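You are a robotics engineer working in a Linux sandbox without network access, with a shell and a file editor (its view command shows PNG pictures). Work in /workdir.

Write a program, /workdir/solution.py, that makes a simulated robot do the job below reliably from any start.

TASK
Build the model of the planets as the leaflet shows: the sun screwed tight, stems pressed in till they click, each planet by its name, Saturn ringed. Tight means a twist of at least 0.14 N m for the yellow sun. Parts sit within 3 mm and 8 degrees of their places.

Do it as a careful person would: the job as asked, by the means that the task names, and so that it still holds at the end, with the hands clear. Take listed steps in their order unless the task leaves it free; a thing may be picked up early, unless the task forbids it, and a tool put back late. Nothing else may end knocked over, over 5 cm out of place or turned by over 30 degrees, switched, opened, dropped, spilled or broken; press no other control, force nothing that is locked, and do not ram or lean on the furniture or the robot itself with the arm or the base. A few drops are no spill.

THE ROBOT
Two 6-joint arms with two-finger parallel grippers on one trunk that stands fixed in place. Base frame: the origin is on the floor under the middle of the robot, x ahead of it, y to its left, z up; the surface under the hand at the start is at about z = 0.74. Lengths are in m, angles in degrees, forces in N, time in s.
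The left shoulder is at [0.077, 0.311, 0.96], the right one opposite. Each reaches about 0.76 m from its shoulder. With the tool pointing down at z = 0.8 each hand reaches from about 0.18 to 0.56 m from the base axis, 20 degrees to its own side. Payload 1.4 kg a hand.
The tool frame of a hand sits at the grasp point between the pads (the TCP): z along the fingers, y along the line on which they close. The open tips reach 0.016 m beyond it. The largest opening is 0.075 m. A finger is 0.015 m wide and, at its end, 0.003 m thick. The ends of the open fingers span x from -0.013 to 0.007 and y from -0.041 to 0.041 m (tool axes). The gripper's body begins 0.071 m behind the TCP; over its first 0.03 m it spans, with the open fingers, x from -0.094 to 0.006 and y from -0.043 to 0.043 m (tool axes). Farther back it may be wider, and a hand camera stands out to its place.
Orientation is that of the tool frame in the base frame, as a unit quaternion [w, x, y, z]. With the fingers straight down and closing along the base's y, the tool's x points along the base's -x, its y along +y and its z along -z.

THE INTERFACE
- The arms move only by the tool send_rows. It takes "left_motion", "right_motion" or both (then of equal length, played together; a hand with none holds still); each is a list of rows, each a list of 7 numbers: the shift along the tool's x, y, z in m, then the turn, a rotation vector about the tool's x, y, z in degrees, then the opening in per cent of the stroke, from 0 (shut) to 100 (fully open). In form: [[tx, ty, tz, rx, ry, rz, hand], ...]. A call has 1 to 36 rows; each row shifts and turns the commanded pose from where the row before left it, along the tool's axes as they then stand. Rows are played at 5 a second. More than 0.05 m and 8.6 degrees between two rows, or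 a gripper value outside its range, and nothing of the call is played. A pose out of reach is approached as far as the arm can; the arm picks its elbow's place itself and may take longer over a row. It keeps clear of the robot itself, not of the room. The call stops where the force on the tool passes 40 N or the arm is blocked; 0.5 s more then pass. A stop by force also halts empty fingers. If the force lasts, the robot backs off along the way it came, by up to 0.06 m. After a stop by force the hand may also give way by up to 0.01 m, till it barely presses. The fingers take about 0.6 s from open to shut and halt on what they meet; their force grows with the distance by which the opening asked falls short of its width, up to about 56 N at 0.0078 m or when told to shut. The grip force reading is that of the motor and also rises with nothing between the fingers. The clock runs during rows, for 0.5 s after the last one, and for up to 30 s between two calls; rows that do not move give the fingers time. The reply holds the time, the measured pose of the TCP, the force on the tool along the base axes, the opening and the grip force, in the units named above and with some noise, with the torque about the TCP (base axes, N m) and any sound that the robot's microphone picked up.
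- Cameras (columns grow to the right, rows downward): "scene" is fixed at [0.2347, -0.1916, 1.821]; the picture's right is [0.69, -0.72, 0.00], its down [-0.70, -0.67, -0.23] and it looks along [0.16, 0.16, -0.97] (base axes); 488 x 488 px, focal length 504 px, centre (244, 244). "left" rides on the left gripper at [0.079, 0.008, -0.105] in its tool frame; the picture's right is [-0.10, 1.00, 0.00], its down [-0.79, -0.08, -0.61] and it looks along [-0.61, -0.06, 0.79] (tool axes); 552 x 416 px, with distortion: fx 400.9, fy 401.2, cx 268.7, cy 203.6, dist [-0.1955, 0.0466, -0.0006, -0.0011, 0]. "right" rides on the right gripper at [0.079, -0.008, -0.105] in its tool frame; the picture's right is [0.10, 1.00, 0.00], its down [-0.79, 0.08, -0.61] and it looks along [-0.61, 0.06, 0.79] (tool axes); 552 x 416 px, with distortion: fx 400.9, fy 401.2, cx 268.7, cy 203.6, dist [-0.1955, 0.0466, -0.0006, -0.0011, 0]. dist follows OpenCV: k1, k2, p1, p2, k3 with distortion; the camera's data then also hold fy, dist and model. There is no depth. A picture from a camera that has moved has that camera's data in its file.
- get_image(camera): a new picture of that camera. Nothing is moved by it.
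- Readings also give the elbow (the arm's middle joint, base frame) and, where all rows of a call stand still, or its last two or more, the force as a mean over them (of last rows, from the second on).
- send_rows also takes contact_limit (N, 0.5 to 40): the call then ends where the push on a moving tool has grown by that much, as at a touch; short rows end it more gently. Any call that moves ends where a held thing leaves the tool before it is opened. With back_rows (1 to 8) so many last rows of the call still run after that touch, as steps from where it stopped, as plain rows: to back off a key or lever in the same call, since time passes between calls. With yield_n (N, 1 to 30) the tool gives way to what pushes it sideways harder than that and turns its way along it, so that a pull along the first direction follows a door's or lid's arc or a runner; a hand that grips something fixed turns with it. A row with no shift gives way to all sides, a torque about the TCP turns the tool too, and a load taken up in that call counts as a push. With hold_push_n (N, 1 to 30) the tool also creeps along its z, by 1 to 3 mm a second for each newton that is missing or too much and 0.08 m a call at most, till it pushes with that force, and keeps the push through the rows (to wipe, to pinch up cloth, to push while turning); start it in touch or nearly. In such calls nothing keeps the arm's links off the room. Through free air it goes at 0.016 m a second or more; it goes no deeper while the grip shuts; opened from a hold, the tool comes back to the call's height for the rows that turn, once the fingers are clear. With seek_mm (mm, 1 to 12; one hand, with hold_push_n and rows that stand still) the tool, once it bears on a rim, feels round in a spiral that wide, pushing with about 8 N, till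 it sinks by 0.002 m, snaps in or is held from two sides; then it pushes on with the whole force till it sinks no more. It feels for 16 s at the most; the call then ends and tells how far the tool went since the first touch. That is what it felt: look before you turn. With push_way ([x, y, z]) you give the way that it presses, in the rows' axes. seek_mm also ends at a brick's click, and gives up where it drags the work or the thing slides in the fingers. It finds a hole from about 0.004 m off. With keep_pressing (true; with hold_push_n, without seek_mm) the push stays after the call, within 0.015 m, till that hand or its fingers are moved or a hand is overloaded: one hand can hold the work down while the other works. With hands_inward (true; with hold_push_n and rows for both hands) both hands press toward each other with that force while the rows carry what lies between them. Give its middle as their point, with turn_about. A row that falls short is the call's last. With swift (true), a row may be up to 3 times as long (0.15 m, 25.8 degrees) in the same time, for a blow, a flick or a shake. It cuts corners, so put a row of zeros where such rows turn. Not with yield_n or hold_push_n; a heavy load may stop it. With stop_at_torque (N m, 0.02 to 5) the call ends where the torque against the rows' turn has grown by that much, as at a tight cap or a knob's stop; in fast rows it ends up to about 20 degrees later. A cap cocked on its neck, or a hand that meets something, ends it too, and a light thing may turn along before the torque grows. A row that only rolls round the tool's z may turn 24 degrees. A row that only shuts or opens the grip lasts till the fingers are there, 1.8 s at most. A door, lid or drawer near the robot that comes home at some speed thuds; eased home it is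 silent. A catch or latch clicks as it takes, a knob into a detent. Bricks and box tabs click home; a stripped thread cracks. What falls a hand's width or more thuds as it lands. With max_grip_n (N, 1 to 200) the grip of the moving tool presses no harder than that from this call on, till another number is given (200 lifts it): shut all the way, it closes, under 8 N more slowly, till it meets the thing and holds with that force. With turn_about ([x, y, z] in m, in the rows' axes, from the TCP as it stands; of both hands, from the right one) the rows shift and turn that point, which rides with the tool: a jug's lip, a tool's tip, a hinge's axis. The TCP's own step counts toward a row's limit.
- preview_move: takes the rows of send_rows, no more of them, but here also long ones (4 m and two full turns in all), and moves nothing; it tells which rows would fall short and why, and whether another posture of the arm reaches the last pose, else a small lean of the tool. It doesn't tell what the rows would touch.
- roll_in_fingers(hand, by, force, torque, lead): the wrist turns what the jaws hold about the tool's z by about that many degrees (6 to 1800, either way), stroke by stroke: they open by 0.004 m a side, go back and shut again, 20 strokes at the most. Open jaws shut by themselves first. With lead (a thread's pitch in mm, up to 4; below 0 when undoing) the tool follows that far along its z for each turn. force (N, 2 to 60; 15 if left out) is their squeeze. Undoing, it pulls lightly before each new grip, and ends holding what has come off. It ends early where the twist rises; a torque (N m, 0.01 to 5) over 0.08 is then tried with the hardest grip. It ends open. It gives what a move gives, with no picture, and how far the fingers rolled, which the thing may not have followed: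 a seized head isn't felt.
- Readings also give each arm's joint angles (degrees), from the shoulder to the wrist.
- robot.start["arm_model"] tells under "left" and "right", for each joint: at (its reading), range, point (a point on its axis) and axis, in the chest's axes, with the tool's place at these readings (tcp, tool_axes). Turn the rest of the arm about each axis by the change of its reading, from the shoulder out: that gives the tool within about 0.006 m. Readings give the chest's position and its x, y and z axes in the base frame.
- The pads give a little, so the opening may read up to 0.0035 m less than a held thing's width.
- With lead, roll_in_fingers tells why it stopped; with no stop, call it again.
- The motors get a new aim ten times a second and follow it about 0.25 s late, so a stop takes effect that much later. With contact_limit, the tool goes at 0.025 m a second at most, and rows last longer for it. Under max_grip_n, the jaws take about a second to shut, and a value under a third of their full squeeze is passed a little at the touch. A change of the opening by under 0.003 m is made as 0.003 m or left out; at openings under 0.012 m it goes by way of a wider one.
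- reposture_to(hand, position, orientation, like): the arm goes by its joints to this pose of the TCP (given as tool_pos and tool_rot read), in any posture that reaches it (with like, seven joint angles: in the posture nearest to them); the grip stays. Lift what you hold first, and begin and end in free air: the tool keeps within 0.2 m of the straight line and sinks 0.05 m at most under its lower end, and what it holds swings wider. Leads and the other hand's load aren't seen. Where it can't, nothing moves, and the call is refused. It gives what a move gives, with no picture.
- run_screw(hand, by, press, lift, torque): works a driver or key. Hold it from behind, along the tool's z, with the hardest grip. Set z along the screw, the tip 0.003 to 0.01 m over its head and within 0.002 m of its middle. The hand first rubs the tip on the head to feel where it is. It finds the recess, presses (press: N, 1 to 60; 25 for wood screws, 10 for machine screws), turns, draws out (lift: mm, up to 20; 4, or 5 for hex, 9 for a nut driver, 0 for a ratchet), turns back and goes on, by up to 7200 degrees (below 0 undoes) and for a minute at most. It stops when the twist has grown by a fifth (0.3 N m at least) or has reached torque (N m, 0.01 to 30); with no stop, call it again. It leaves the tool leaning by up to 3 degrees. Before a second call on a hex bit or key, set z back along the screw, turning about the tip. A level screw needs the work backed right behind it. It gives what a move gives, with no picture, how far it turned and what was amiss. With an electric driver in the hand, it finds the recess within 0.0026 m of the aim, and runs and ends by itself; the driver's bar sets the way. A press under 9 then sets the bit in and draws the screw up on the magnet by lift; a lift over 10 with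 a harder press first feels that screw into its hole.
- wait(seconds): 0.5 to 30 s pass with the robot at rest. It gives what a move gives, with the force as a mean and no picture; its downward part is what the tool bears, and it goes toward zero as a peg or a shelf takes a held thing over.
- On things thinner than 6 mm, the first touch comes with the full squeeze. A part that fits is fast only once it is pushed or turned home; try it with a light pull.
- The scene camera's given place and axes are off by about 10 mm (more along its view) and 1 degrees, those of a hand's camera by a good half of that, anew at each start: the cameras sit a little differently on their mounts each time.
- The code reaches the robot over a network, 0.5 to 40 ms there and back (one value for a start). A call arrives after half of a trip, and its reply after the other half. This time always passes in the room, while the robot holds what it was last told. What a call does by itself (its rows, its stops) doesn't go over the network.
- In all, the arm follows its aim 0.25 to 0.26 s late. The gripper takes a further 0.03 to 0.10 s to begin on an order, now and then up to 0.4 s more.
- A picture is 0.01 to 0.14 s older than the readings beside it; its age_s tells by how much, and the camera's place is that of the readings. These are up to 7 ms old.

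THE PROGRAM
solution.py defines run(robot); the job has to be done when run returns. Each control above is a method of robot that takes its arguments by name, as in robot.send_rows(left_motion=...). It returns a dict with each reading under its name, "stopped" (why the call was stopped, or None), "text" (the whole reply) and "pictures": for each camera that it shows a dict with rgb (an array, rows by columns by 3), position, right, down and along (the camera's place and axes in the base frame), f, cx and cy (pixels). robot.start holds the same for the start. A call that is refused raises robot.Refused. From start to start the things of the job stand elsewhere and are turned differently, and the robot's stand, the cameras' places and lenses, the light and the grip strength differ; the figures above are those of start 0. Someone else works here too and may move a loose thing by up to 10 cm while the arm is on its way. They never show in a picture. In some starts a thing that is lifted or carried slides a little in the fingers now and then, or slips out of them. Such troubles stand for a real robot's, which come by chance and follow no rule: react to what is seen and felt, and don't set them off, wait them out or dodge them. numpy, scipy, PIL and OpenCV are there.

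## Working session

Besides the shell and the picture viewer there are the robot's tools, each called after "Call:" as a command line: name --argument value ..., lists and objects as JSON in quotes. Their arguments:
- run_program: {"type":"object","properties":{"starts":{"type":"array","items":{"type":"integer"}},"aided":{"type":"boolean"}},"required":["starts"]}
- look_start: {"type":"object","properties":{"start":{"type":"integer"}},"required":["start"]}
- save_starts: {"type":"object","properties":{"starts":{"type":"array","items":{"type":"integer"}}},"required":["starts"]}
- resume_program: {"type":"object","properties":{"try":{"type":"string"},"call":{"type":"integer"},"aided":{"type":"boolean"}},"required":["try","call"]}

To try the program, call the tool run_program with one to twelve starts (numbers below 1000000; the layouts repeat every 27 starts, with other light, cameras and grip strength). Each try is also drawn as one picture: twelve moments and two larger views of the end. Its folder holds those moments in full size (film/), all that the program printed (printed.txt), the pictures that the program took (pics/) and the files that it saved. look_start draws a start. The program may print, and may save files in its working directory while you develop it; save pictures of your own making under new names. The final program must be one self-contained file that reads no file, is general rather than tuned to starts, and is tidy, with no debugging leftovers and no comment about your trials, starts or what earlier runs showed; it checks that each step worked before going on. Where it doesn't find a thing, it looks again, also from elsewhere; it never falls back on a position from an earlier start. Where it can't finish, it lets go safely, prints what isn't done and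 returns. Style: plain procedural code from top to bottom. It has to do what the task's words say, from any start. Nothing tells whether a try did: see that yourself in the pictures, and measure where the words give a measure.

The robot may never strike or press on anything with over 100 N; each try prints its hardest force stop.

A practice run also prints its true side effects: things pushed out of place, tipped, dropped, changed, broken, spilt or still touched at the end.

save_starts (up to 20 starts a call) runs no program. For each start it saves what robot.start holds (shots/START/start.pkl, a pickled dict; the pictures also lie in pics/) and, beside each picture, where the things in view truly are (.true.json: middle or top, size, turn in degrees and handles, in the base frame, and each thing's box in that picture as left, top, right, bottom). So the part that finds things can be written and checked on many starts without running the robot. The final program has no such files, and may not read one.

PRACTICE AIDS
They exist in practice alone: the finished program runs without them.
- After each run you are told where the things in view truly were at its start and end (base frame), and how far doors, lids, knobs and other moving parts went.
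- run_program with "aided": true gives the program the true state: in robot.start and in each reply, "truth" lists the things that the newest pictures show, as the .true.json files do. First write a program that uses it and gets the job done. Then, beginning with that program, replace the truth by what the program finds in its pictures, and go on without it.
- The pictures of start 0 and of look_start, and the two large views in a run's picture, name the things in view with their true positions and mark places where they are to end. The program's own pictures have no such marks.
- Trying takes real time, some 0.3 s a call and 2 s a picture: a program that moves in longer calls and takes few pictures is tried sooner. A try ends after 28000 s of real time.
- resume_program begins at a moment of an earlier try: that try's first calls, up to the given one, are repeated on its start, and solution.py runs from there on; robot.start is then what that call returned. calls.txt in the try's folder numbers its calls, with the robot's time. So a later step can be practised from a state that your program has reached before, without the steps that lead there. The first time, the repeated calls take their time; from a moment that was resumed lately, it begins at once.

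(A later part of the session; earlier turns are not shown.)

Call:
run_program --starts '[86,89,95,97,101,107]' --aided true

```text
start 86: the program ran to its end; ended at 2600 s after 2256 calls; force stops 0; side effects: none; picture: runs/042_start86/film.png
truly, at the start (base frame, m): planet board middle [0.518, 0.134, 0.77], turned -116.0 degrees; grey planet middle [0.505, -0.2, 0.754], turned -90.0 degrees; cream planet middle [0.44, -0.12, 0.757], turned -90.0 degrees; blue planet middle [0.573, -0.2, 0.757], turned -90.0 degrees; red planet middle [0.505, -0.12, 0.755], turned -90.0 degrees; orange planet middle [0.645, -0.12, 0.766], turned -90.0 degrees; planet ring middle [0.632, 0.46, 0.755], turned -90.0 degrees; beige planet middle [0.645, -0.2, 0.762], turned -90.0 degrees; teal planet middle [0.44, -0.2, 0.76], turned -90.0 degrees; purple planet middle [0.573, -0.12, 0.759], turned -90.0 degrees; short silver stem middle [0.435, 0.346, 0.751], turned 94.0 degrees; long gold stem middle [0.435, 0.45, 0.786], turned -90.0 degrees; short silver stem middle [0.48, 0.38, 0.771], turned -90.0 degrees; long gold stem middle [0.48, 0.45, 0.786], turned -90.0 degrees; short silver stem middle [0.525, 0.38, 0.771], turned -90.0 degrees; long gold stem middle [0.525, 0.45, 0.786], turned -90.0 degrees
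truly, at the end (base frame, m): planet board middle [0.362, 0.11, 0.77], turned -67.0 degrees; grey planet middle [0.505, -0.2, 0.754], turned -90.0 degrees; cream planet middle [0.44, -0.12, 0.757], turned -90.0 degrees; blue planet middle [0.573, -0.2, 0.757], turned -90.0 degrees; red planet middle [0.505, -0.12, 0.755], turned -90.0 degrees; orange planet middle [0.645, -0.12, 0.766], turned -90.0 degrees; planet ring middle [0.585, 0.443, 0.755], turned -91.0 degrees; beige planet middle [0.645, -0.2, 0.762], turned -90.0 degrees; teal planet middle [0.44, -0.2, 0.76], turned -90.0 degrees; purple planet middle [0.573, -0.12, 0.759], turned -90.0 degrees; short silver stem middle [0.31, 0.406, 0.746], turned -156.0 degrees; long gold stem middle [0.389, 0.437, 0.786], turned -91.0 degrees; short silver stem middle [0.432, 0.367, 0.771], turned -91.0 degrees; long gold stem middle [0.434, 0.436, 0.786], turned -91.0 degrees; short silver stem middle [0.477, 0.366, 0.771], turned -90.0 degrees; long gold stem middle [0.479, 0.435, 0.786], turned -91.0 degrees
 -4.0] T [0.05, -0.16, -0.04] lead [ 0.2  1.   1.1  3.5  0.1 -0.1]  []
[2536 c2221] v648 short/held q0.54/0.59 s0.56 d[-0. 0. 0.] lean0.4 intool[12.8 -0.2 21.2] gap0.0109
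[2536 c2221] v648 racks False [389.4 375. 759.3] d [0. 0. 0.]
[2536 c2221] sunk? False [-3.4 -0.4 -0.7] est [386. 374.8 783.6] true ('short silver stem', [0.4, 0.369, 0.78], 5)
[2544 c2223] push5/3 off [-14.5 -2.6 -8.6] lean2.8 F [1.4, -0.4, 0.9] T [0.02, -0.12, 0.06] lead [ 0.2  1.4  1.   2.  -0.1  0. ]  []
[2544 c2224] v649 short/held q0.51/0.49 s0.56 d[-0.1 0.1 0.1] lean2.8 intool[12.7 -0.1 21.2] gap0.0109
[2544 c2224] v649 racks False [389.4 375. 759.3] d [0. 0. 0.]
[2544 c2224] sunk? False [-14.4 -2.6 -8.6] est [376.2 372.8 775.7] true ('short silver stem', [0.39, 0.367, 0.772], 7)
[2547 c2225] FAILED the short part did not go into its place insert<insert<put_in_rack<stand_up<up
Setback: the short part did not go into its place
[2553 c2229] travel l [395.4 382.8 824.8] head14 tilt54 room19
[2553 c2230] v650 short/held q0.51/0.51 s0.56 d[-0. -0. 0.] lean0.4 intool[12.7 -0.2 21.3] gap0.0109
[2553 c2230] v650 racks False [404.7 384.8 757. ] d [0. 0. 0.]
[2554 c2232] v651 short/held q0.46/0.54 s0.56 d[ 0. -0. 0.] lean0.2 intool[12.7 -0.2 21.3] gap0.0109
[2554 c2232] v651 racks False [404.7 384.8 757. ] d [0. 0. 0.]
[2554 c2232] FAILED the place for the short part is not in sight hover<insert<insert<put_in_rack<set_aside
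[2562 c2234] travel l [292.4 416.2 774.4] head115 tilt-32 room51
[2566 c2237] l {'max_grip_n': 200} stop: None F [-0.1, -0.1, 2.0] gap 0.0257 tool [293.1 417.3 759.9] tilt-32.3 cmd-read [-1.2 -1. -2.8] []
[2569 c2240] r {'max_grip_n': 200} stop: None F [1.2, 0.2, -0.6] gap 0.075 tool [ 267.8 -463.2 949.8] tilt4.3 cmd-read [ 1.2 1.2 -0.2] []
[2580 c2244] travel l [403.9 385.3 790.6] head-31 tilt0 room47
[2586 c2246] travel l [395.6 369.7 785.6] head59 tilt30 room47
[2591 c2248] travel l [387.6 380.6 785.6] head14 tilt30 room39
[2591 c2249] FAILED the rack is not where it was stand_up<up<traced<persist<persist
Setback: the rack is not where it was
[2591 c2249] GAVE UP up 2362 s, wall 3645
checkpoint up call 2249 t 2591.0
[2593 c2251] l {'max_grip_n': 200} stop: None F [-1.8, -1.1, 0.0] gap 0.075 tool [389.2 381.7 782.6] tilt29.2 cmd-read [1. 0. 3.1] []
[2596 c2254] r {'max_grip_n': 200} stop: None F [1.1, -1.2, 0.4] gap 0.075 tool [ 265.5 -464.7 950.4] tilt3.9 cmd-read [ 0.7 0.9 -0.2] []
[2600 c2256] DONE leave_table 9 s, wall 3650
checkpoint leave_table call 2256 t 2600.1

start 89: the program ran to its end; ended at 1034 s after 778 calls; force stops 0; side effects: none; picture: runs/042_start89/film.png
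truly, at the start (base frame, m): planet board middle [0.462, 0.083, 0.77], turned -21.0 degrees; grey planet middle [0.505, -0.25, 0.754], turned -90.0 degrees; cream planet middle [0.44, -0.17, 0.757], turned -90.0 degrees; blue planet middle [0.573, -0.25, 0.757], turned -90.0 degrees; red planet middle [0.505, -0.17, 0.755], turned -90.0 degrees; orange planet middle [0.645, -0.17, 0.766], turned -90.0 degrees; planet ring middle [0.632, 0.41, 0.755], turned -90.0 degrees; beige planet middle [0.645, -0.25, 0.762], turned -90.0 degrees; teal planet middle [0.44, -0.25, 0.76], turned -90.0 degrees; purple planet middle [0.573, -0.17, 0.759], turned -90.0 degrees; short silver stem middle [0.408, 0.268, 0.746], turned -65.0 degrees; long gold stem middle [0.435, 0.4, 0.786], turned -90.0 degrees; short silver stem middle [0.48, 0.33, 0.771], turned -90.0 degrees; long gold stem middle [0.48, 0.4, 0.786], turned -90.0 degrees; short silver stem middle [0.525, 0.33, 0.771], turned -90.0 degrees; long gold stem middle [0.525, 0.4, 0.786], turned -90.0 degrees
truly, at the end (base frame, m): planet board middle [0.378, -0.049, 0.77], turned 29.0 degrees; grey planet middle [0.505, -0.25, 0.754], turned -90.0 degrees; cream planet middle [0.44, -0.171, 0.757], turned -90.0 degrees; blue planet middle [0.573, -0.25, 0.757], turned -90.0 degrees; red planet middle [0.505, -0.17, 0.755], turned -90.0 degrees; orange planet middle [0.645, -0.17, 0.766], turned -90.0 degrees; planet ring middle [0.597, 0.4, 0.755], turned -92.0 degrees; beige planet middle [0.645, -0.25, 0.762], turned -90.0 degrees; teal planet middle [0.44, -0.251, 0.76], turned -90.0 degrees; purple planet middle [0.573, -0.17, 0.759], turned -90.0 degrees; short silver stem middle [0.397, 0.329, 0.771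], turned 57.0 degrees; long gold stem middle [0.4, 0.399, 0.786], turned -93.0 degrees; short silver stem middle [0.442, 0.327, 0.771], turned -92.0 degrees; long gold stem middle [0.445, 0.397, 0.786], turned -93.0 degrees; short silver stem middle [0.487, 0.325, 0.771], turned -92.0 degrees; long gold stem middle [0.49, 0.395, 0.786], turned -93.0 degrees
] v236 short/held q0.51/0.61 s0.59 d[-0. -0. 0.] lean6.2 intool[10.4 -0.2 21.5] gap0.0109
[1010 c754] v236 racks False [389.1 327.9 760. ] d [0. 0. 0.]
[1011 c755]   nudge [2.3 1. 0. ] off [-0.3 0.6 9.4] F [-2.1, -0.8, -5.1]
[1011 c756]   nudge [ 1.2 0.9 -2. ] off [0.9 1.5 7.6] F [-0.8, -0.8, 1.8]
[1012 c757]   nudge [ 0.5 0.3 -2. ] off [0.8 1.6 5.3] F [-1.4, -0.9, 2.0]
[1012 c758] v237 short/held q0.55/0.57 s0.59 d[ 0. -0. -0.] lean6.1 intool[10.4 -0.2 21.5] gap0.0109
[1012 c758] v237 racks False [388.2 327.3 760.1] d [0. 0. 0.]
[1013 c759]   nudge [ 0.6 0.5 -2. ] off [1.1 1.9 3.5] F [-0.9, -2.3, 2.5]
[1014 c760]   nudge [ 0.4 0.1 -2. ] off [2.3 2.1 1.6] F [-1.8, -2.4, 4.1]
[1014 c761]   nudge [-0.4 -0. -2. ] off [2.3 1.6 0.6] F [-1.4, -0.3, 1.5]
[1014 c762] v238 short/held q0.61/0.59 s0.59 d[-0. 0. 0.] lean6.2 intool[10.4 -0.2 21.5] gap0.0109
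[1014 c762] v238 racks False [388.1 327.6 760. ] d [0. 0. 0.]
[1015 c763]   nudge [ 0.1 0.3 -2. ] off [2.3 1.8 0.2] F [-4.6, -1.3, 5.0]
[1017 c764] push4/0 off [-1.1 0.1 -4.1] lean5.4 F [0.3, -1.1, 1.9] T [0.0, -0.08, 0.0] lead [ 0.1 -0.1  0.7  3.9  0.5 -0.6]  []
[1018 c765] push4/0 off [-1.1 -0.5 -7.8] lean5.4 F [2.3, 0.4, 1.5] T [0.01, -0.15, 0.01] lead [ 0.2 -0.2  1.3  3.3  0.4 -0.5]  []
[1018 c766] v239 short/held q0.59/0.61 s0.59 d[-0. -0.1 0.1] lean5.3 intool[10.4 -0.3 21.6] gap0.0109
[1018 c766] v239 racks False [389. 327.7 759.9] d [0. 0. 0.]
[1018 c766] sunk? True [-1.1 -0.5 -7.9] est [385.6 327.1 777. ] true ('short silver stem', [0.397, 0.329, 0.773], 2)
[1018 c766] IN short 169
[1019 c767] push5/0 off [-1.5 -0.6 -9.6] lean5.3 F [2.4, 1.6, 1.1] T [0.05, -0.18, -0.01] lead [ 0.2  0.9  1.4  3.6  0.4 -0.4]  []
[1019 c768] v240 short/held q0.47/0.51 s0.56 d[-0.1 0.  0.1] lean5.1 intool[10.3 -0.2 21.6] gap0.0109
[1019 c768] v240 racks False [389. 327.7 759.9] d [0. 0. 0.]
[1021 c769] SEAT short [ 0.2 -0. -8. ] ('short silver stem', [0.397, 0.329, 0.772], 1)
[1022 c770] l {'max_grip_n': 200} stop: None F [0.1, 0.4, 1.0] gap 0.026 tool [377.5 326.9 783.6] tilt54.1 cmd-read [-0.5 -0.5 0.4] []
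[1024 c771] DONE up 812 s, wall 1427
checkpoint up call 771 t 1024.2
[1026 c773] l {'max_grip_n': 200} stop: None F [-0.3, -0.1, 1.0] gap 0.038 tool [377. 325.7 815.7] tilt53.5 cmd-read [-0.3 -0.1 0.3] []
[1030 c776] r {'max_grip_n': 200} stop: None F [0.8, -0.3, 1.2] gap 0.0749 tool [ 272.2 -462.4 946.1] tilt5.0 cmd-read [-0.7 0.9 0.4] []
[1034 c778] DONE leave_table 10 s, wall 1432
checkpoint leave_table call 778 t 1034.2

start 95: the program ran to its end; ended at 5136 s after 5296 calls; force stops 0; side effects: none; picture: runs/042_start95/film.png
truly, at the start (base frame, m): planet board middle [0.481, 0.121, 0.77], turned -10.0 degrees; grey planet middle [0.49, -0.162, 0.754], turned -91.0 degrees; cream planet middle [0.426, -0.081, 0.757], turned -91.0 degrees; blue planet middle [0.558, -0.163, 0.757], turned -91.0 degrees; red planet middle [0.491, -0.082, 0.755], turned -91.0 degrees; orange planet middle [0.631, -0.084, 0.766], turned -91.0 degrees; planet ring middle [0.632, 0.51, 0.755], turned -90.0 degrees; beige planet middle [0.63, -0.164, 0.762], turned -91.0 degrees; teal planet middle [0.425, -0.161, 0.76], turned -91.0 degrees; purple planet middle [0.559, -0.083, 0.759], turned -91.0 degrees; short silver stem middle [0.417, 0.374, 0.746], turned -5.0 degrees; long gold stem middle [0.435, 0.5, 0.786], turned -90.0 degrees; short silver stem middle [0.48, 0.43, 0.771], turned -90.0 degrees; long gold stem middle [0.48, 0.5, 0.786], turned -90.0 degrees; short silver stem middle [0.525, 0.43, 0.771], turned -90.0 degrees; long gold stem middle [0.525, 0.5, 0.786], turned -90.0 degrees
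truly, at the end (base frame, m): planet board middle [0.369, 0.096, 0.77], turned -21.0 degrees; grey planet middle [0.489, -0.165, 0.754], turned -90.0 degrees; cream planet middle [0.423, -0.086, 0.757], turned -90.0 degrees; blue planet middle [0.557, -0.165, 0.757], turned -90.0 degrees; red planet middle [0.488, -0.085, 0.755], turned -90.0 degrees; orange planet middle [0.628, -0.085, 0.766], turned -90.0 degrees; planet ring middle [0.61, 0.501, 0.755], turned -90.0 degrees; beige planet middle [0.629, -0.165, 0.762], turned -90.0 degrees; teal planet middle [0.424, -0.166, 0.76], turned -90.0 degrees; purple planet middle [0.556, -0.085, 0.759], turned -90.0 degrees; short silver stem middle [0.311, 0.405, 0.746], turned -156.0 degrees; long gold stem middle [0.413, 0.491, 0.786], turned -90.0 degrees; short silver stem middle [0.458, 0.421, 0.771], turned -90.0 degrees; long gold stem middle [0.458, 0.491, 0.786], turned -90.0 degrees; short silver stem middle [0.503, 0.421, 0.771], turned -90.0 degrees; long gold stem middle [0.503, 0.491, 0.786], turned -90.0 degrees
] off [-3.2 1.  2.7] F [1.1, 0.4, 3.0]
[5092 c5266]   nudge [-0.8 -0.6 0. ] off [-3.8 0.8 2.6] F [1.4, -0.2, 2.0]
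[5092 c5267] v1492 short/held q0.74/0.67 s0.60 d[-0. 0. -0.] lean5.0 intool[12.1 -0.3 22.4] gap0.0109
[5092 c5267] v1492 racks False [407.2 424.7 758.4] d [0. 0. 0.]
[5093 c5268]   nudge [-0.4 -0.5 -2. ] off [-3.8 0.4 2.3] F [0.5, -0.3, 2.7]
[5094 c5269]   nudge [-0.4 -0.2 -2. ] off [-2.5 0.7 2.5] F [1.1, 0.7, 3.9]
[5094 c5270]   nudge [-1.2 -0.4 0. ] off [-2.8 0.8 2.7] F [0.3, 0.5, 2.9]
[5094 c5271] v1493 short/held q0.76/0.74 s0.60 d[0. 0. 0.1] lean5.8 intool[12.1 -0.2 22.5] gap0.0109
[5094 c5271] v1493 racks False [407.2 424.7 758.4] d [0. 0. 0.]
[5095 c5272]   nudge [-1.1 -0.5 0. ] off [-3.2 1.3 2.4] F [1.1, 0.1, 3.5]
[5096 c5273]   nudge [-0.8 -0.8 0. ] off [-3.8 0.3 2.5] F [1.7, 0.6, 1.2]
[5097 c5274]   nudge [-0.4 -0.2 -2. ] off [-3.3 0.4 2.1] F [0.0, 0.8, 5.0]
[5097 c5275] v1494 short/held q0.79/0.76 s0.60 d[0. 0. 0.] lean6.1 intool[12.1 -0.2 22.5] gap0.0109
[5097 c5275] v1494 racks False [407.2 424.7 758.4] d [0. 0. 0.]
[5098 c5276]   nudge [-0.7 -0.3 -2. ] off [-2.8 0.4 2. ] F [-0.1, 0.1, 5.6]
[5099 c5277] push4/0 off [-3.5 0.3 1.5] lean4.5 F [0.5, 0.8, 3.3] T [0.04, -0.13, -0.07] lead [-0.2  0.6  0.7  5.7  0.5  0.1]  []
[5099 c5278] v1495 short/held q0.60/0.62 s0.60 d[-0. -0.1 -0. ] lean4.5 intool[12.1 -0.2 22.5] gap0.0109
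[5099 c5278] v1495 racks False [407.2 424.7 758.4] d [0. 0. 0.]
[5099 c5278] sunk? False [-3.5 0.2 1.6] est [401.9 424.3 784.9] true ('short silver stem', [0.418, 0.421, 0.781], 0)
[5107 c5280] push5/3 off [-4.5 -1.  1. ] lean3.8 F [-0.3, 0.5, 4.8] T [-0.1, 0.03, -0.02] lead [-0.2  1.1  1.2  5.4  0.9 -0.1]  []
[5107 c5281] v1496 short/held q0.69/0.69 s0.60 d[-0. -0. 0.] lean3.8 intool[12.1 -0.3 22.5] gap0.0109
[5107 c5281] v1496 racks False [407.2 424.7 758.4] d [0. 0. 0.]
[5107 c5281] sunk? False [-4.5 -1.  1. ] est [401.1 423.3 784.4] true ('short silver stem', [0.418, 0.419, 0.781], 1)
[5110 c5282] FAILED the short part did not go into its place insert<insert<put_in_rack<set_aside<free_hands
[5120 c5285] travel l [291.9 416.8 774.3] head115 tilt-35 room53
[5124 c5290] l {'max_grip_n': 200} stop: None F [0.9, 1.1, -1.0] gap 0.0257 tool [292.9 416.8 761.7] tilt-35.4 cmd-read [ 0.1 4.8 -0.6] []
[5128 c5293] r {'max_grip_n': 200} stop: None F [1.0, -0.2, -0.1] gap 0.0749 tool [ 272.2 -460.2 949.8] tilt5.7 cmd-read [0. 0. 0.] []
[5136 c5296] DONE leave_table 422 s, wall 8412
checkpoint leave_table call 5296 t 5135.7

start 97: the program ran to its end; ended at 1103 s after 619 calls; force stops 0; side effects: none; picture: runs/042_start97/film.png
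truly, at the start (base frame, m): planet board middle [0.48, 0.123, 0.77], turned 165.0 degrees; grey planet middle [0.505, -0.25, 0.754], turned -90.0 degrees; cream planet middle [0.44, -0.17, 0.757], turned -90.0 degrees; blue planet middle [0.573, -0.25, 0.757], turned -90.0 degrees; red planet middle [0.505, -0.17, 0.755], turned -90.0 degrees; orange planet middle [0.645, -0.17, 0.766], turned -90.0 degrees; planet ring middle [0.632, 0.41, 0.755], turned -90.0 degrees; beige planet middle [0.645, -0.25, 0.762], turned -90.0 degrees; teal planet middle [0.44, -0.25, 0.76], turned -90.0 degrees; purple planet middle [0.573, -0.17, 0.759], turned -90.0 degrees; short silver stem middle [0.438, 0.371, 0.751], turned 120.0 degrees; long gold stem middle [0.435, 0.4, 0.786], turned -90.0 degrees; short silver stem middle [0.48, 0.33, 0.771], turned -90.0 degrees; long gold stem middle [0.48, 0.4, 0.786], turned -90.0 degrees; short silver stem middle [0.525, 0.33, 0.771], turned -90.0 degrees; long gold stem middle [0.525, 0.4, 0.786], turned -90.0 degrees
truly, at the end (base frame, m): planet board middle [0.335, 0.057, 0.77], turned 82.0 degrees; grey planet middle [0.505, -0.255, 0.754], turned -88.0 degrees; cream planet middle [0.438, -0.178, 0.757], turned -88.0 degrees; blue planet middle [0.573, -0.253, 0.757], turned -88.0 degrees; red planet middle [0.503, -0.175, 0.755], turned -88.0 degrees; orange planet middle [0.643, -0.171, 0.766], turned -88.0 degrees; planet ring middle [0.635, 0.411, 0.755], turned -89.0 degrees; beige planet middle [0.645, -0.251, 0.762], turned -88.0 degrees; teal planet middle [0.44, -0.258, 0.76], turned -88.0 degrees; purple planet middle [0.571, -0.173, 0.759], turned -88.0 degrees; short silver stem middle [0.442, 0.369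, 0.751], turned 69.0 degrees; long gold stem middle [0.438, 0.397, 0.786], turned -89.0 degrees; short silver stem middle [0.484, 0.328, 0.771], turned -89.0 degrees; long gold stem middle [0.483, 0.398, 0.786], turned -89.0 degrees; short silver stem middle [0.529, 0.329, 0.771], turned -89.0 degrees; long gold stem middle [0.528, 0.399, 0.786], turned -89.0 degrees
ean89.1 intool[-51.1 11.9 107.6]
[1035 c584] grips [432.5 379.3 751. ] -19 90 []
[1035 c584] FAILED the loose stem cannot be taken where it lies lay_out<take_lying<stand_up<up<traced
Setback: the loose stem cannot be taken where it lies
[1037 c586] l {'max_grip_n': 200} stop: None F [0.5, 0.1, 0.1] gap 0.0749 tool [422.9 419.5 857.3] tilt-0.2 cmd-read [2.6 3.1 2.8] []
[1041 c589] r {'max_grip_n': 200} stop: None F [-1.0, -0.8, -0.8] gap 0.0749 tool [ 269.7 -458.6 950. ] tilt5.1 cmd-read [-0.5 -0.5 0.1] []
[1053 c594] travel l [427.5 339.4 789.9] head-40 tilt10 room55
[1061 c598] travel l [424.8 325.5 788.2] head50 tilt20 room60
[1066 c601] travel l [415.1 333.4 785.6] head5 tilt30 room43
[1074 c605] travel l [430.7 425.3 861.8] head-83 tilt0 room20
[1082 c607] travel l [410.8 359.9 813.8] head37 tilt10 room55
[1085 c609] travel l [428.6 360.3 818.5] head67 tilt0 room42
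[1089 c611] travel l [440.9 347.4 813.8] head97 tilt10 room32
[1089 c612] v191 short/loose ok q0.50 s0.67 at[445.2 373. 749.7] d[-0.3 -5.3 1.8] lean91.4 intool[-54.5  4.7 121.5]
[1089 c612] v192 short/loose FAIL q0.00 s1.00 at[445.2 373. 749.7] d[0. 0. 0.] lean91.4 intool[-21.8 -12.9 72.4]
[1089 c612] v193 short/loose ok q0.53 s1.00 at[444.9 373.2 751.2] d[-0.1 0.3 -1.5] lean89.2 intool[-18.8 -10.9 63.7]
[1089 c612] v194 short/loose ok q0.59 s1.00 at[444.8 372.1 751. ] d[1.1 0.2 0.1] lean89.0 intool[-15.5 -5.  63.7]
[1089 c612] v191 short/loose ok q0.63 s0.60 at[418.6 382.1 750.2] d[-2.7 -4.6 -1.3] lean88.9 intool[-42. -20.5 120.9]
[1089 c612] v192 short/loose FAIL q0.33 s1.00 at[418.6 382.1 750.2] d[0. 0. 0.] lean88.9 intool[-6.7 10.5 69.2]
[1089 c612] v193 short/loose ok q0.56 s1.00 at[418.5 382.1 751.9] d[ 0.1 0.1 -1.7] lean90.7 intool[-16.7 17.  63. ]
[1089 c612] v194 short/loose ok q0.51 s1.00 at[418.2 380.7 752.1] d[ 1.3 0.5 -0.4] lean91.3 intool[-27.4 20.4 64.6]
[1089 c612] grips [432.4 375.9 751. ] -19 91 []
[1089 c612] FAILED the loose stem cannot be taken where it lies lay_out<take_lying<stand_up<up<traced
Setback: the loose stem cannot be taken where it lies
[1089 c612] GAVE UP up 842 s, wall 1023
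checkpoint up call 612 t 1088.8
[1092 c614] l {'max_grip_n': 200} stop: None F [-3.4, -0.6, 0.3] gap 0.0749 tool [442.1 344.8 805.5] tilt9.6 cmd-read [1. 1. 5.8] []
[1095 c617] r {'max_grip_n': 200} stop: None F [-1.0, 0.9, -1.4] gap 0.0749 tool [ 270.2 -458.6 950.4] tilt5.2 cmd-read [-0.4 0.1 -0.4] []
[1103 c619] DONE leave_table 14 s, wall 1029
checkpoint leave_table call 619 t 1102.6

start 101: the program ran to its end; ended at 935 s after 807 calls; force stops 0; side effects: none; picture: runs/042_start101/film.png
truly, at the start (base frame, m): planet board middle [0.453, 0.096, 0.77], turned -1.0 degrees; grey planet middle [0.495, -0.272, 0.754], turned -87.0 degrees; cream planet middle [0.425, -0.196, 0.757], turned -87.0 degrees; blue planet middle [0.563, -0.268, 0.757], turned -87.0 degrees; red planet middle [0.49, -0.192, 0.755], turned -87.0 degrees; orange planet middle [0.63, -0.184, 0.766], turned -87.0 degrees; planet ring middle [0.636, 0.399, 0.755], turned -91.0 degrees; beige planet middle [0.635, -0.264, 0.762], turned -87.0 degrees; teal planet middle [0.43, -0.276, 0.76], turned -87.0 degrees; purple planet middle [0.558, -0.188, 0.759], turned -87.0 degrees; short silver stem middle [0.397, 0.361, 0.746], turned -79.0 degrees; long gold stem middle [0.439, 0.393, 0.786], turned -91.0 degrees; long gold stem middle [0.484, 0.392, 0.786], turned -91.0 degrees; short silver stem middle [0.527, 0.321, 0.771], turned -91.0 degrees; long gold stem middle [0.529, 0.391, 0.786], turned -91.0 degrees; short silver stem middle [0.572, 0.32, 0.771], turned -91.0 degrees
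truly, at the end (base frame, m): planet board middle [0.36, -0.018, 0.77], turned 40.0 degrees; grey planet middle [0.495, -0.272, 0.754], turned -87.0 degrees; cream planet middle [0.425, -0.196, 0.757], turned -87.0 degrees; blue planet middle [0.563, -0.268, 0.757], turned -87.0 degrees; red planet middle [0.49, -0.192, 0.755], turned -87.0 degrees; orange planet middle [0.63, -0.184, 0.766], turned -87.0 degrees; planet ring middle [0.629, 0.398, 0.755], turned -92.0 degrees; beige planet middle [0.635, -0.264, 0.762], turned -87.0 degrees; teal planet middle [0.43, -0.276, 0.76], turned -87.0 degrees; purple planet middle [0.558, -0.188, 0.759], turned -87.0 degrees; short silver stem middle [0.429, 0.324, 0.771], turned -172.0 degrees; long gold stem middle [0.432, 0.395, 0.786], turned -92.0 degrees; short silver stem middle [0.474, 0.323, 0.771], turned -92.0 degrees; long gold stem middle [0.477, 0.393, 0.786], turned -92.0 degrees; short silver stem middle [0.519, 0.322, 0.771], turned -92.0 degrees; long gold stem middle [0.522, 0.392, 0.786], turned -92.0 degrees
]
[820 c737]   nudge [-1.  0.2 0. ] off [-1.2 -3.5 0.5] F [1.7, -0.1, -0.2]
[820 c738]   nudge [-0.  0.5 -2. ] off [-1. -3. -0.1] F [1.7, -1.1, 1.7]
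[822 c739] push4/0 off [-2.4 -4.9 -4.2] lean0.7 F [-1.3, 1.0, 1.7] T [0.09, -0.09, 0.06] lead [ 0.7  0.9  0.1  2.5 -2.1  1.4]  []
[823 c740] push4/0 off [-2.6 -5.8 -7.5] lean0.6 F [0.8, 1.1, 1.7] T [0.07, -0.11, -0.02] lead [ 0.9  1.   0.2  2.3 -2.   1.2]  []
[823 c741] v218 short/held q0.51/0.56 s0.56 d[-0. -0. -0.] lean0.6 intool[12.5 -0.2 23.4] gap0.0107
[823 c741] v218 racks False [426.3 333.7 758.5] d [0. 0. 0.]
[823 c741] sunk? True [-2.5 -5.8 -7.4] est [423.5 327.6 776.1] true ('short silver stem', [0.429, 0.325, 0.772], 2)
[823 c741] IN short 165
[824 c742] push5/0 off [-2.7 -6.1 -8.9] lean0.7 F [1.2, -0.2, 3.9] T [0.08, -0.08, 0.0] lead [ 1.   1.6  0.2  2.6 -2.7  1.5]  []
[824 c743] v219 short/held q0.59/0.59 s0.56 d[-0. -0. -0.] lean0.8 intool[12.5 -0.2 23.4] gap0.0107
[824 c743] v219 racks False [426.3 333.7 758.5] d [0. 0. 0.]
[831 c744] push5/2 off [-2.6 -6.2 -9.2] lean1.3 F [-0.7, 2.4, 1.5] T [0.13, -0.14, 0.01] lead [ 0.7  1.5  0.4  2.1 -3.4  1.1]  []
[831 c745] v220 short/held q0.59/0.59 s0.56 d[-0. 0. 0.] lean1.4 intool[12.4 -0.2 23.4] gap0.0107
[831 c745] v220 racks False [426.3 333.7 758.5] d [0. 0. 0.]
[833 c746] SEAT short [-1.9 -5.4 -8.3] ('short silver stem', [0.429, 0.325, 0.771], 1)
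[835 c747] l {'max_grip_n': 200} stop: None F [-0.2, -0.3, 1.2] gap 0.0257 tool [419. 317.8 784. ] tilt54.5 cmd-read [-2.1 -5.9 -3.2] []
[838 c750] r {'max_grip_n': 200} stop: None F [0.3, 0.4, 0.4] gap 0.075 tool [ 271.9 -460.6 951.7] tilt4.8 cmd-read [0. 0. 0.] []
[916 c800] board [355. -17.3 762.4] 39.7 parts post[ 253 -102  763] long[430 397 786] long[476 397 786] long[521 396 786] long[567 394 786] short[426 326 773] short[472 325 773] short[517 324 773] short[564 322 772] sun[629 312 770] ring[630 402 754] Mercury[ 495 -273  754] Venus[ 420 -198  755] Earth[ 564 -268  756] Mars[ 487 -191  753] Jupiter[ 629 -184  767] Saturn[ 636 -264  763] Uranus[ 425 -278  757] Neptune[ 557 -189  759]
[916 c800] DONE up 700 s, wall 1337
checkpoint up call 800 t 915.8
[928 c802] l {'max_grip_n': 200} stop: None F [2.2, 0.4, -0.2] gap 0.0745 tool [444.7 323.5 893.4] tilt0.2 cmd-read [ 0. -1.1 -0.5] []
[931 c805] r {'max_grip_n': 200} stop: None F [0.4, -0.3, -0.5] gap 0.075 tool [ 272.7 -461.1 949.1] tilt5.0 cmd-read [-0.2 -0.1 0. ] []
[935 c807] DONE leave_table 20 s, wall 1347
checkpoint leave_table call 807 t 935.4

start 107: the program ran to its end; ended at 378 s after 234 calls; force stops 0; side effects: none; picture: runs/042_start107/film.png
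truly, at the start (base frame, m): planet board middle [0.446, 0.192, 0.77], turned 151.0 degrees; grey planet middle [0.497, -0.165, 0.754], turned -92.0 degrees; cream planet middle [0.435, -0.083, 0.757], turned -92.0 degrees; blue planet middle [0.565, -0.168, 0.757], turned -92.0 degrees; red planet middle [0.5, -0.085, 0.755], turned -92.0 degrees; orange planet middle [0.64, -0.091, 0.766], turned -92.0 degrees; planet ring middle [0.632, 0.51, 0.755], turned -90.0 degrees; beige planet middle [0.637, -0.171, 0.762], turned -92.0 degrees; teal planet middle [0.432, -0.163, 0.76], turned -92.0 degrees; purple planet middle [0.568, -0.088, 0.759], turned -92.0 degrees; short silver stem middle [0.403, 0.375, 0.746], turned 124.0 degrees; long gold stem middle [0.435, 0.5, 0.786], turned -90.0 degrees; short silver stem middle [0.48, 0.43, 0.771], turned -90.0 degrees; long gold stem middle [0.48, 0.5, 0.786], turned -90.0 degrees; short silver stem middle [0.525, 0.43, 0.771], turned -90.0 degrees; long gold stem middle [0.525, 0.5, 0.786], turned -90.0 degrees
truly, at the end (base frame, m): planet board middle [0.34, 0.121, 0.77], turned 113.0 degrees; grey planet middle [0.497, -0.173, 0.754], turned -89.0 degrees; cream planet middle [0.431, -0.094, 0.757], turned -89.0 degrees; blue planet middle [0.565, -0.173, 0.757], turned -90.0 degrees; red planet middle [0.496, -0.093, 0.755], turned -89.0 degrees; orange planet middle [0.636, -0.092, 0.766], turned -90.0 degrees; planet ring middle [0.632, 0.51, 0.755], turned -90.0 degrees; beige planet middle [0.637, -0.172, 0.762], turned -89.0 degrees; teal planet middle [0.432, -0.174, 0.76], turned -89.0 degrees; purple planet middle [0.564, -0.093, 0.759], turned -90.0 degrees; short silver stem middle [0.494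, 0.471, 0.751], turned 43.0 degrees; long gold stem middle [0.435, 0.5, 0.786], turned -90.0 degrees; short silver stem middle [0.481, 0.429, 0.771], turned -90.0 degrees; long gold stem middle [0.48, 0.5, 0.786], turned -90.0 degrees; short silver stem middle [0.525, 0.43, 0.771], turned -90.0 degrees; long gold stem middle [0.525, 0.5, 0.786], turned -90.0 degrees
an2.0 intool[12.6 -0.2 22. ] gap0.0108
[352 c208] v70 racks False [435.5 430.2 758.9] d [0. 0. 0.]
[353 c209]   nudge [ 0.3 -0.1 -2. ] off [-0.4 0.5 5.1] F [-1.0, -0.4, 2.8]
[354 c210]   nudge [ 0.2 -0.3 -2. ] off [-0.1 0.4 3. ] F [-1.1, 0.1, 3.0]
[355 c211]   nudge [ 0.1 -0.2 -2. ] off [ 0.4 -0.7 1.4] F [-0.8, 0.4, 2.9]
[355 c212] v71 short/held q0.64/0.61 s0.63 d[ 0. -0. -0.] lean1.9 intool[12.6 -0.2 22. ] gap0.0108
[355 c212] v71 racks False [435.5 430.2 758.9] d [0. 0. 0.]
[356 c213]   nudge [-0.2 0.4 -2. ] off [ 0.4 -0.3 1.2] F [-1.4, -0.8, 4.8]
[356 c214]   nudge [-0.2 0.2 -2. ] off [ 0.1 -0.  0.9] F [-3.6, 0.2, 7.3]
[357 c215]   nudge [-0. 0. -2.] off [ 0.5 -0.2 0.6] F [-7.9, -2.3, 14.7]
[357 c216] v72 short/held q0.61/0.67 s0.61 d[-0. 0. -0.] lean1.4 intool[12.6 -0.2 21.9] gap0.0108
[357 c216] v72 racks False [435.5 430.2 758.9] d [0. 0. 0.]
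[358 c217]   nudge [0. 0.6 0. ] off [-0.2 -0.6 0.7] F [-5.4, -1.6, 10.7]
[359 c218]   nudge [ 0.1 0.4 -2. ] off [ 0.6 -0.4 0.3] F [-7.8, -2.4, 13.5]
[360 c219] push4/0 off [-2.7 -0.5 -4.8] lean2.4 F [-0.2, -0.1, 0.5] T [0.04, -0.2, -0.01] lead [ 0.2  0.4  0.4  4.9  0.5 -0.2]  []
[361 c220] push4/0 off [-2.8 -0.5 -8.5] lean2.4 F [1.9, 0.6, 2.5] T [0.06, -0.2, -0.04] lead [-0.1  0.5  0.9  4.4  0.1 -0.4]  []
[361 c221] v73 short/held q0.61/0.61 s0.63 d[-0.1 0. -0. ] lean2.5 intool[12.5 -0.1 21.9] gap0.0108
[361 c221] v73 racks False [436.1 431. 759. ] d [0. 0. 0.]
[361 c221] sunk? True [-2.8 -0.5 -8.4] est [434.4 430.7 775.5] true ('short silver stem', [0.437, 0.43, 0.772], 6)
[361 c221] IN short 14
[363 c222] push5/0 off [-3.2 0. -9.5] lean2.2 F [-1.0, -0.1, 6.9] T [0.03, 0.06, 0.02] lead [ 0.1  1.4  0.8  5.2  0.5 -0.2]  []
[363 c223] v74 short/held q0.65/0.61 s0.63 d[-0.1 0.  0. ] lean2.5 intool[12.4 -0.1 21.9] gap0.0108
[363 c223] v74 racks False [436.1 431. 759. ] d [0. 0. 0.]
[365 c224] SEAT short [-1.6 -0.3 -8. ] ('short silver stem', [0.437, 0.43, 0.771], 5)
[366 c225] l {'max_grip_n': 200} stop: None F [-1.5, -0.8, 1.4] gap 0.0257 tool [424.7 429.2 783.9] tilt54.9 cmd-read [-2.3 0.2 -3. ] []
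[368 c226] DONE up 119 s, wall 409
checkpoint up call 226 t 367.5
[370 c228] l {'max_grip_n': 200} stop: None F [-0.2, -0.1, 1.2] gap 0.0378 tool [426.2 428.7 818.7] tilt55.8 cmd-read [-2. -0.5 -1.6] []
[373 c231] r {'max_grip_n': 200} stop: None F [-0.6, 1.1, 0.3] gap 0.075 tool [ 273.7 -460.3 946.4] tilt4.9 cmd-read [-0.9 -0.5 0.8] []
[378 c234] DONE leave_table 11 s, wall 417
checkpoint leave_table call 234 t 378.2
```

```bash
sed -n '1~6p' /tmp/mon.txt | cut -c1-90; cd /workdir/runs; for r in 042_start{86,89,95,97,101,107}; do echo == $r; grep -E "FAILED|DRAG|TOOK|grips|DONE|GAVE|IN short" $r/printed.txt | cut -c1-165 | head -17; done
```

```text
07:10:08 Mem: 3984 341 3630 13 241 3643 0.01 1
07:12:08 Mem: 3984 2509 1178 13 526 1475 0.28 13
07:14:08 Mem: 3984 2738 1043 13 429 1246 3.36 13
07:16:09 Mem: 3984 2768 993 13 450 1215 0.50 13
07:18:09 Mem: 3984 2761 951 13 499 1222 0.75 11
07:20:09 Mem: 3984 2334 1376 13 502 1649 0.58 11
07:22:09 Mem: 3984 2349 1370 13 494 1634 0.28 11
07:24:09 Mem: 3984 2513 1200 13 502 1471 0.48 11
07:26:09 Mem: 3984 2468 1237 13 510 1515 0.11 11
07:28:09 Mem: 3984 2164 1516 13 536 1819 0.27 10
== 042_start86
[158 c80] DONE take_stock 158 s, wall 177
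[188 c101] DRAG [-90.  0.] got [-89.1  4.2] turn plan 19.0 got 15.4 awk 21.9
[210 c119] DRAG [-90.  0.] got [-92.9  3.1] turn plan 19.7 got 16.8 awk 14.7
[229 c135] DRAG [-83.1 -34.4] got [-83.8 -33.5] turn plan 19.6 got 16.5 awk 6.2
[229 c135] DONE bring_board_near 71 s, wall 246
[274 c152] grips [422.9 354. 751. ] 5 89 [('[-0.8 0. 17.4]', 5, 10, 0.012)]
[280 c154] FAILED the short part is not where it was come_to<take<take<lay_out<take_lying
[344 c186] grips [422.9 354. 751. ] 4 90 [('[-0.8 0. 17.4]', 4, 10, 0.012)]
[350 c188] FAILED the short part is not where it was come_to<take<take<lay_out<take_lying
[511 c270] grips [423. 354.3 751. ] 4 89 [('[-0.8 3. 17.4]', 4, 10, 0.012)]
[517 c272] FAILED the short part is not where it was come_to<take<take<lay_out<take_lying
[576 c300] grips [424.2 351.6 751. ] 4 90 [('[-0.8 0. 17.4]', 4, 10, 0.012)]
[583 c302] FAILED the short part is not where it was come_to<take<take<lay_out<take_lying
[734 c377] grips [423.1 354.3 751. ] 5 90 [('[-0.8 0. 17.4]', 5, 10, 0.012)]
[751 c391] TOOK short left tilt10 room62
[783 c409] grips [315.9 416.6 746. ] -65 90 [('[-3.  0. 10.8]', -65, 0, 0.012), ('[ 3.  0. 10.8]', -65, 0, 0.012), ('[-9.  0. 10.8]', -65, 0, 0.012), ('[ 9.  0. 10.8
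[802 c422] TOOK short left tilt0 room38
== 042_start89
[129 c76] DONE take_stock 129 s, wall 169
[174 c95] DRAG [-34.4 -83.1] got [-38.4 -76.2] turn plan 19.5 got 16.8 awk 15.2
[193 c109] DRAG [-34.4 -83.1] got [-32. -81.6] turn plan 17.8 got 16.6 awk 8.3
[212 c123] DRAG [ -0. -90.] got [ -7.7 -86.2] turn plan 18.5 got 16.9 awk 4.0
[212 c123] DONE bring_board_near 83 s, wall 244
[261 c146] grips [397.5 265.6 746. ] -154 90 [('[-13.6  0.  13.6]', 26, 10, 0.012), ('[-34.  0.  10.8]', 26, 0, 0.0055), ('[-7.7 0. 12.5]', 26, 10, 0.012), ('[-3.  3
[278 c158] TOOK short left tilt10 room55
[309 c175] FAILED the loose stem is not where it was examine<take_lying<stand_up<up<traced
[366 c209] TOOK short left tilt-35 room48
[675 c503] FAILED the short part did not go into its place insert<insert<put_in_rack<stand_up<up
[684 c509] FAILED the place for the short part is not in sight hover<insert<insert<put_in_rack<set_aside
[843 c595] TOOK short left tilt-35 room53
[1018 c766] IN short 169
[1024 c771] DONE up 812 s, wall 1427
[1034 c778] DONE leave_table 10 s, wall 1432
== 042_start95
[167 c87] DONE take_stock 167 s, wall 189
[190 c105] DRAG [-17.2 -41.6] got [-22.1 -43.1] turn plan 9.5 got 6.4 awk 25.3
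[211 c123] DRAG [-83.1 34.4] got [-83.  40.6] turn plan -5.8 got -17.9 awk 9.2
[211 c123] DONE bring_board_near 44 s, wall 234
[259 c140] grips [401.9 380.5 746. ] 177 89 [('[-34.  3.  10.8]', -3, 0, 0.0055), ('[23.  3. 10.8]', -3, 0, 0.0055), ('[ 0.  0. 10.8]', -93, 0, 0.048), ('[-3. -0. 10
[268 c143] FAILED the short part is not where it was come_to<take<take<lay_out<take_lying
[325 c175] grips [402.2 379.5 746. ] 175 89 [('[23.  3. 10.8]', -5, 0, 0.0055), ('[ 9.  3. 10.8]', -5, 0, 0.012), ('[-34.  3.  10.8]', -5, 0, 0.0055), ('[ 4.1 3. 10.
[348 c193] TOOK short left tilt0 room50
[400 c232] FAILED the short part was missed take<take<take_lying<stand_up<up
[570 c323] TOOK short left tilt-35 room52
[834 c616] FAILED the short part did not go into its place insert<insert<put_in_rack<stand_up<up
[1234 c1104] FAILED the short part did not go into its place insert<insert<put_in_rack<set_aside<free_hands
[1301 c1142] TOOK short left tilt-35 room53
[1636 c1501] FAILED the short part did not go into its place insert<insert<put_in_rack<stand_up<up
[2051 c2026] FAILED the short part did not go into its place insert<insert<put_in_rack<set_aside<free_hands
[2234 c2126] TOOK short left tilt-35 room51
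[2496 c2415] FAILED the short part did not go into its place insert<insert<put_in_rack<stand_up<up
== 042_start97
[134 c81] DONE take_stock 134 s, wall 175
[188 c103] DRAG [-34.4 -83.1] got [-29.2 -81.4] turn plan -19.7 got -16.2 awk 41.3
[216 c125] DRAG [-83.1 -34.4] got [-81.8 -35.9] turn plan -17.1 got -13.3 awk 24.4
[246 c148] DRAG [-83.1 -34.4] got [-83.6 -35.3] turn plan -19.0 got -14.9 awk 16.9
[246 c148] DONE bring_board_near 112 s, wall 279
[286 c166] grips [428.7 381.1 751. ] -20 90 []
[286 c166] FAILED the loose stem cannot be taken where it lies lay_out<take_lying<stand_up<up<traced
[337 c190] grips [428.8 380.9 751. ] -20 89 []
[337 c190] FAILED the loose stem cannot be taken where it lies lay_out<take_lying<stand_up<up<traced
[468 c263] DRAG [-83.1 -34.4] got [-80.3 -36.7] turn plan -19.7 got -16.3 awk 20.9
[494 c282] DRAG [-63.6 -63.6] got [-63.2 -58.8] turn plan -15.8 got -16.3 awk 27.3
[521 c302] DRAG [ 0. 90.] got [-2.3 90.2] turn plan -0.3 got -4.5 awk 21.6
[549 c324] DRAG [34.4 83.1] got [33.2 79.7] turn plan 6.9 got 2.6 awk 20.4
[574 c340] DRAG [ 63.6 -63.6] got [ 53.5 -58.8] turn plan 13.1 got 4.0 awk 10.7
[597 c359] DRAG [-31.8 -31.8] got [-32.3 -28.6] turn plan -6.8 got -7.9 awk 7.0
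[637 c377] grips [431. 379.9 751. ] 160 90 []
[637 c377] FAILED the loose stem cannot be taken where it lies lay_out<take_lying<stand_up<up<traced
== 042_start101
[130 c81] DONE take_stock 130 s, wall 158
[172 c100] DRAG [-34.4 -83.1] got [-31.1 -82.9] turn plan 17.2 got 15.9 awk 15.6
[193 c119] DRAG [-17.2 -41.6] got [-22.9 -34.9] turn plan 7.5 got 9.4 awk 10.9
[216 c139] DRAG [ -0. -90.] got [ -7.2 -83.1] turn plan 16.7 got 15.9 awk 3.7
[216 c139] DONE bring_board_near 86 s, wall 232
[248 c155] grips [391.9 365. 746. ] 101 90 [('[-3.  3. 10.8]', -79, 0, 0.012), ('[ 5. -3. 10.1]', 101, 20, 0.012), ('[-10.1  3.  10.5]', -79, -10, 0.012), ('[-16.  3
[269 c172] FAILED the short part was missed take<take<lay_out<take_lying<stand_up
[326 c207] TOOK short left tilt-35 room46
[650 c551] FAILED the short part did not go into its place insert<insert<put_in_rack<stand_up<up
[823 c741] IN short 165
[916 c800] DONE up 700 s, wall 1337
[935 c807] DONE leave_table 20 s, wall 1347
== 042_start107
[172 c89] DONE take_stock 172 s, wall 199
[198 c107] DRAG [-63.6 -63.6] got [-59.6 -63.5] turn plan -19.6 got -15.9 awk 24.1
[223 c126] DRAG [-83.1 -34.4] got [-85.9 -38.1] turn plan -19.2 got -17.5 awk 17.1
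[248 c145] DRAG [-31.8 -31.8] got [-25.3 -26.7] turn plan -9.2 got -4.6 awk 14.9
[248 c145] DONE bring_board_near 77 s, wall 281
[276 c157] grips [401.8 375.8 746. ] -57 90 [('[ 9.  3. 10.8]', -57, 0, 0.012), ('[23.  0. 10.8]', -57, 0, 0.0055), ('[ 3.  0. 10.8]', -57, 0, 0.012), ('[-3.  3. 10.
[296 c170] TOOK short left tilt0 room54
[341 c198] TOOK short left tilt-32 room53
[361 c221] IN short 14
[368 c226] DONE up 119 s, wall 409
[378 c234] DONE leave_table 11 s, wall 417
```

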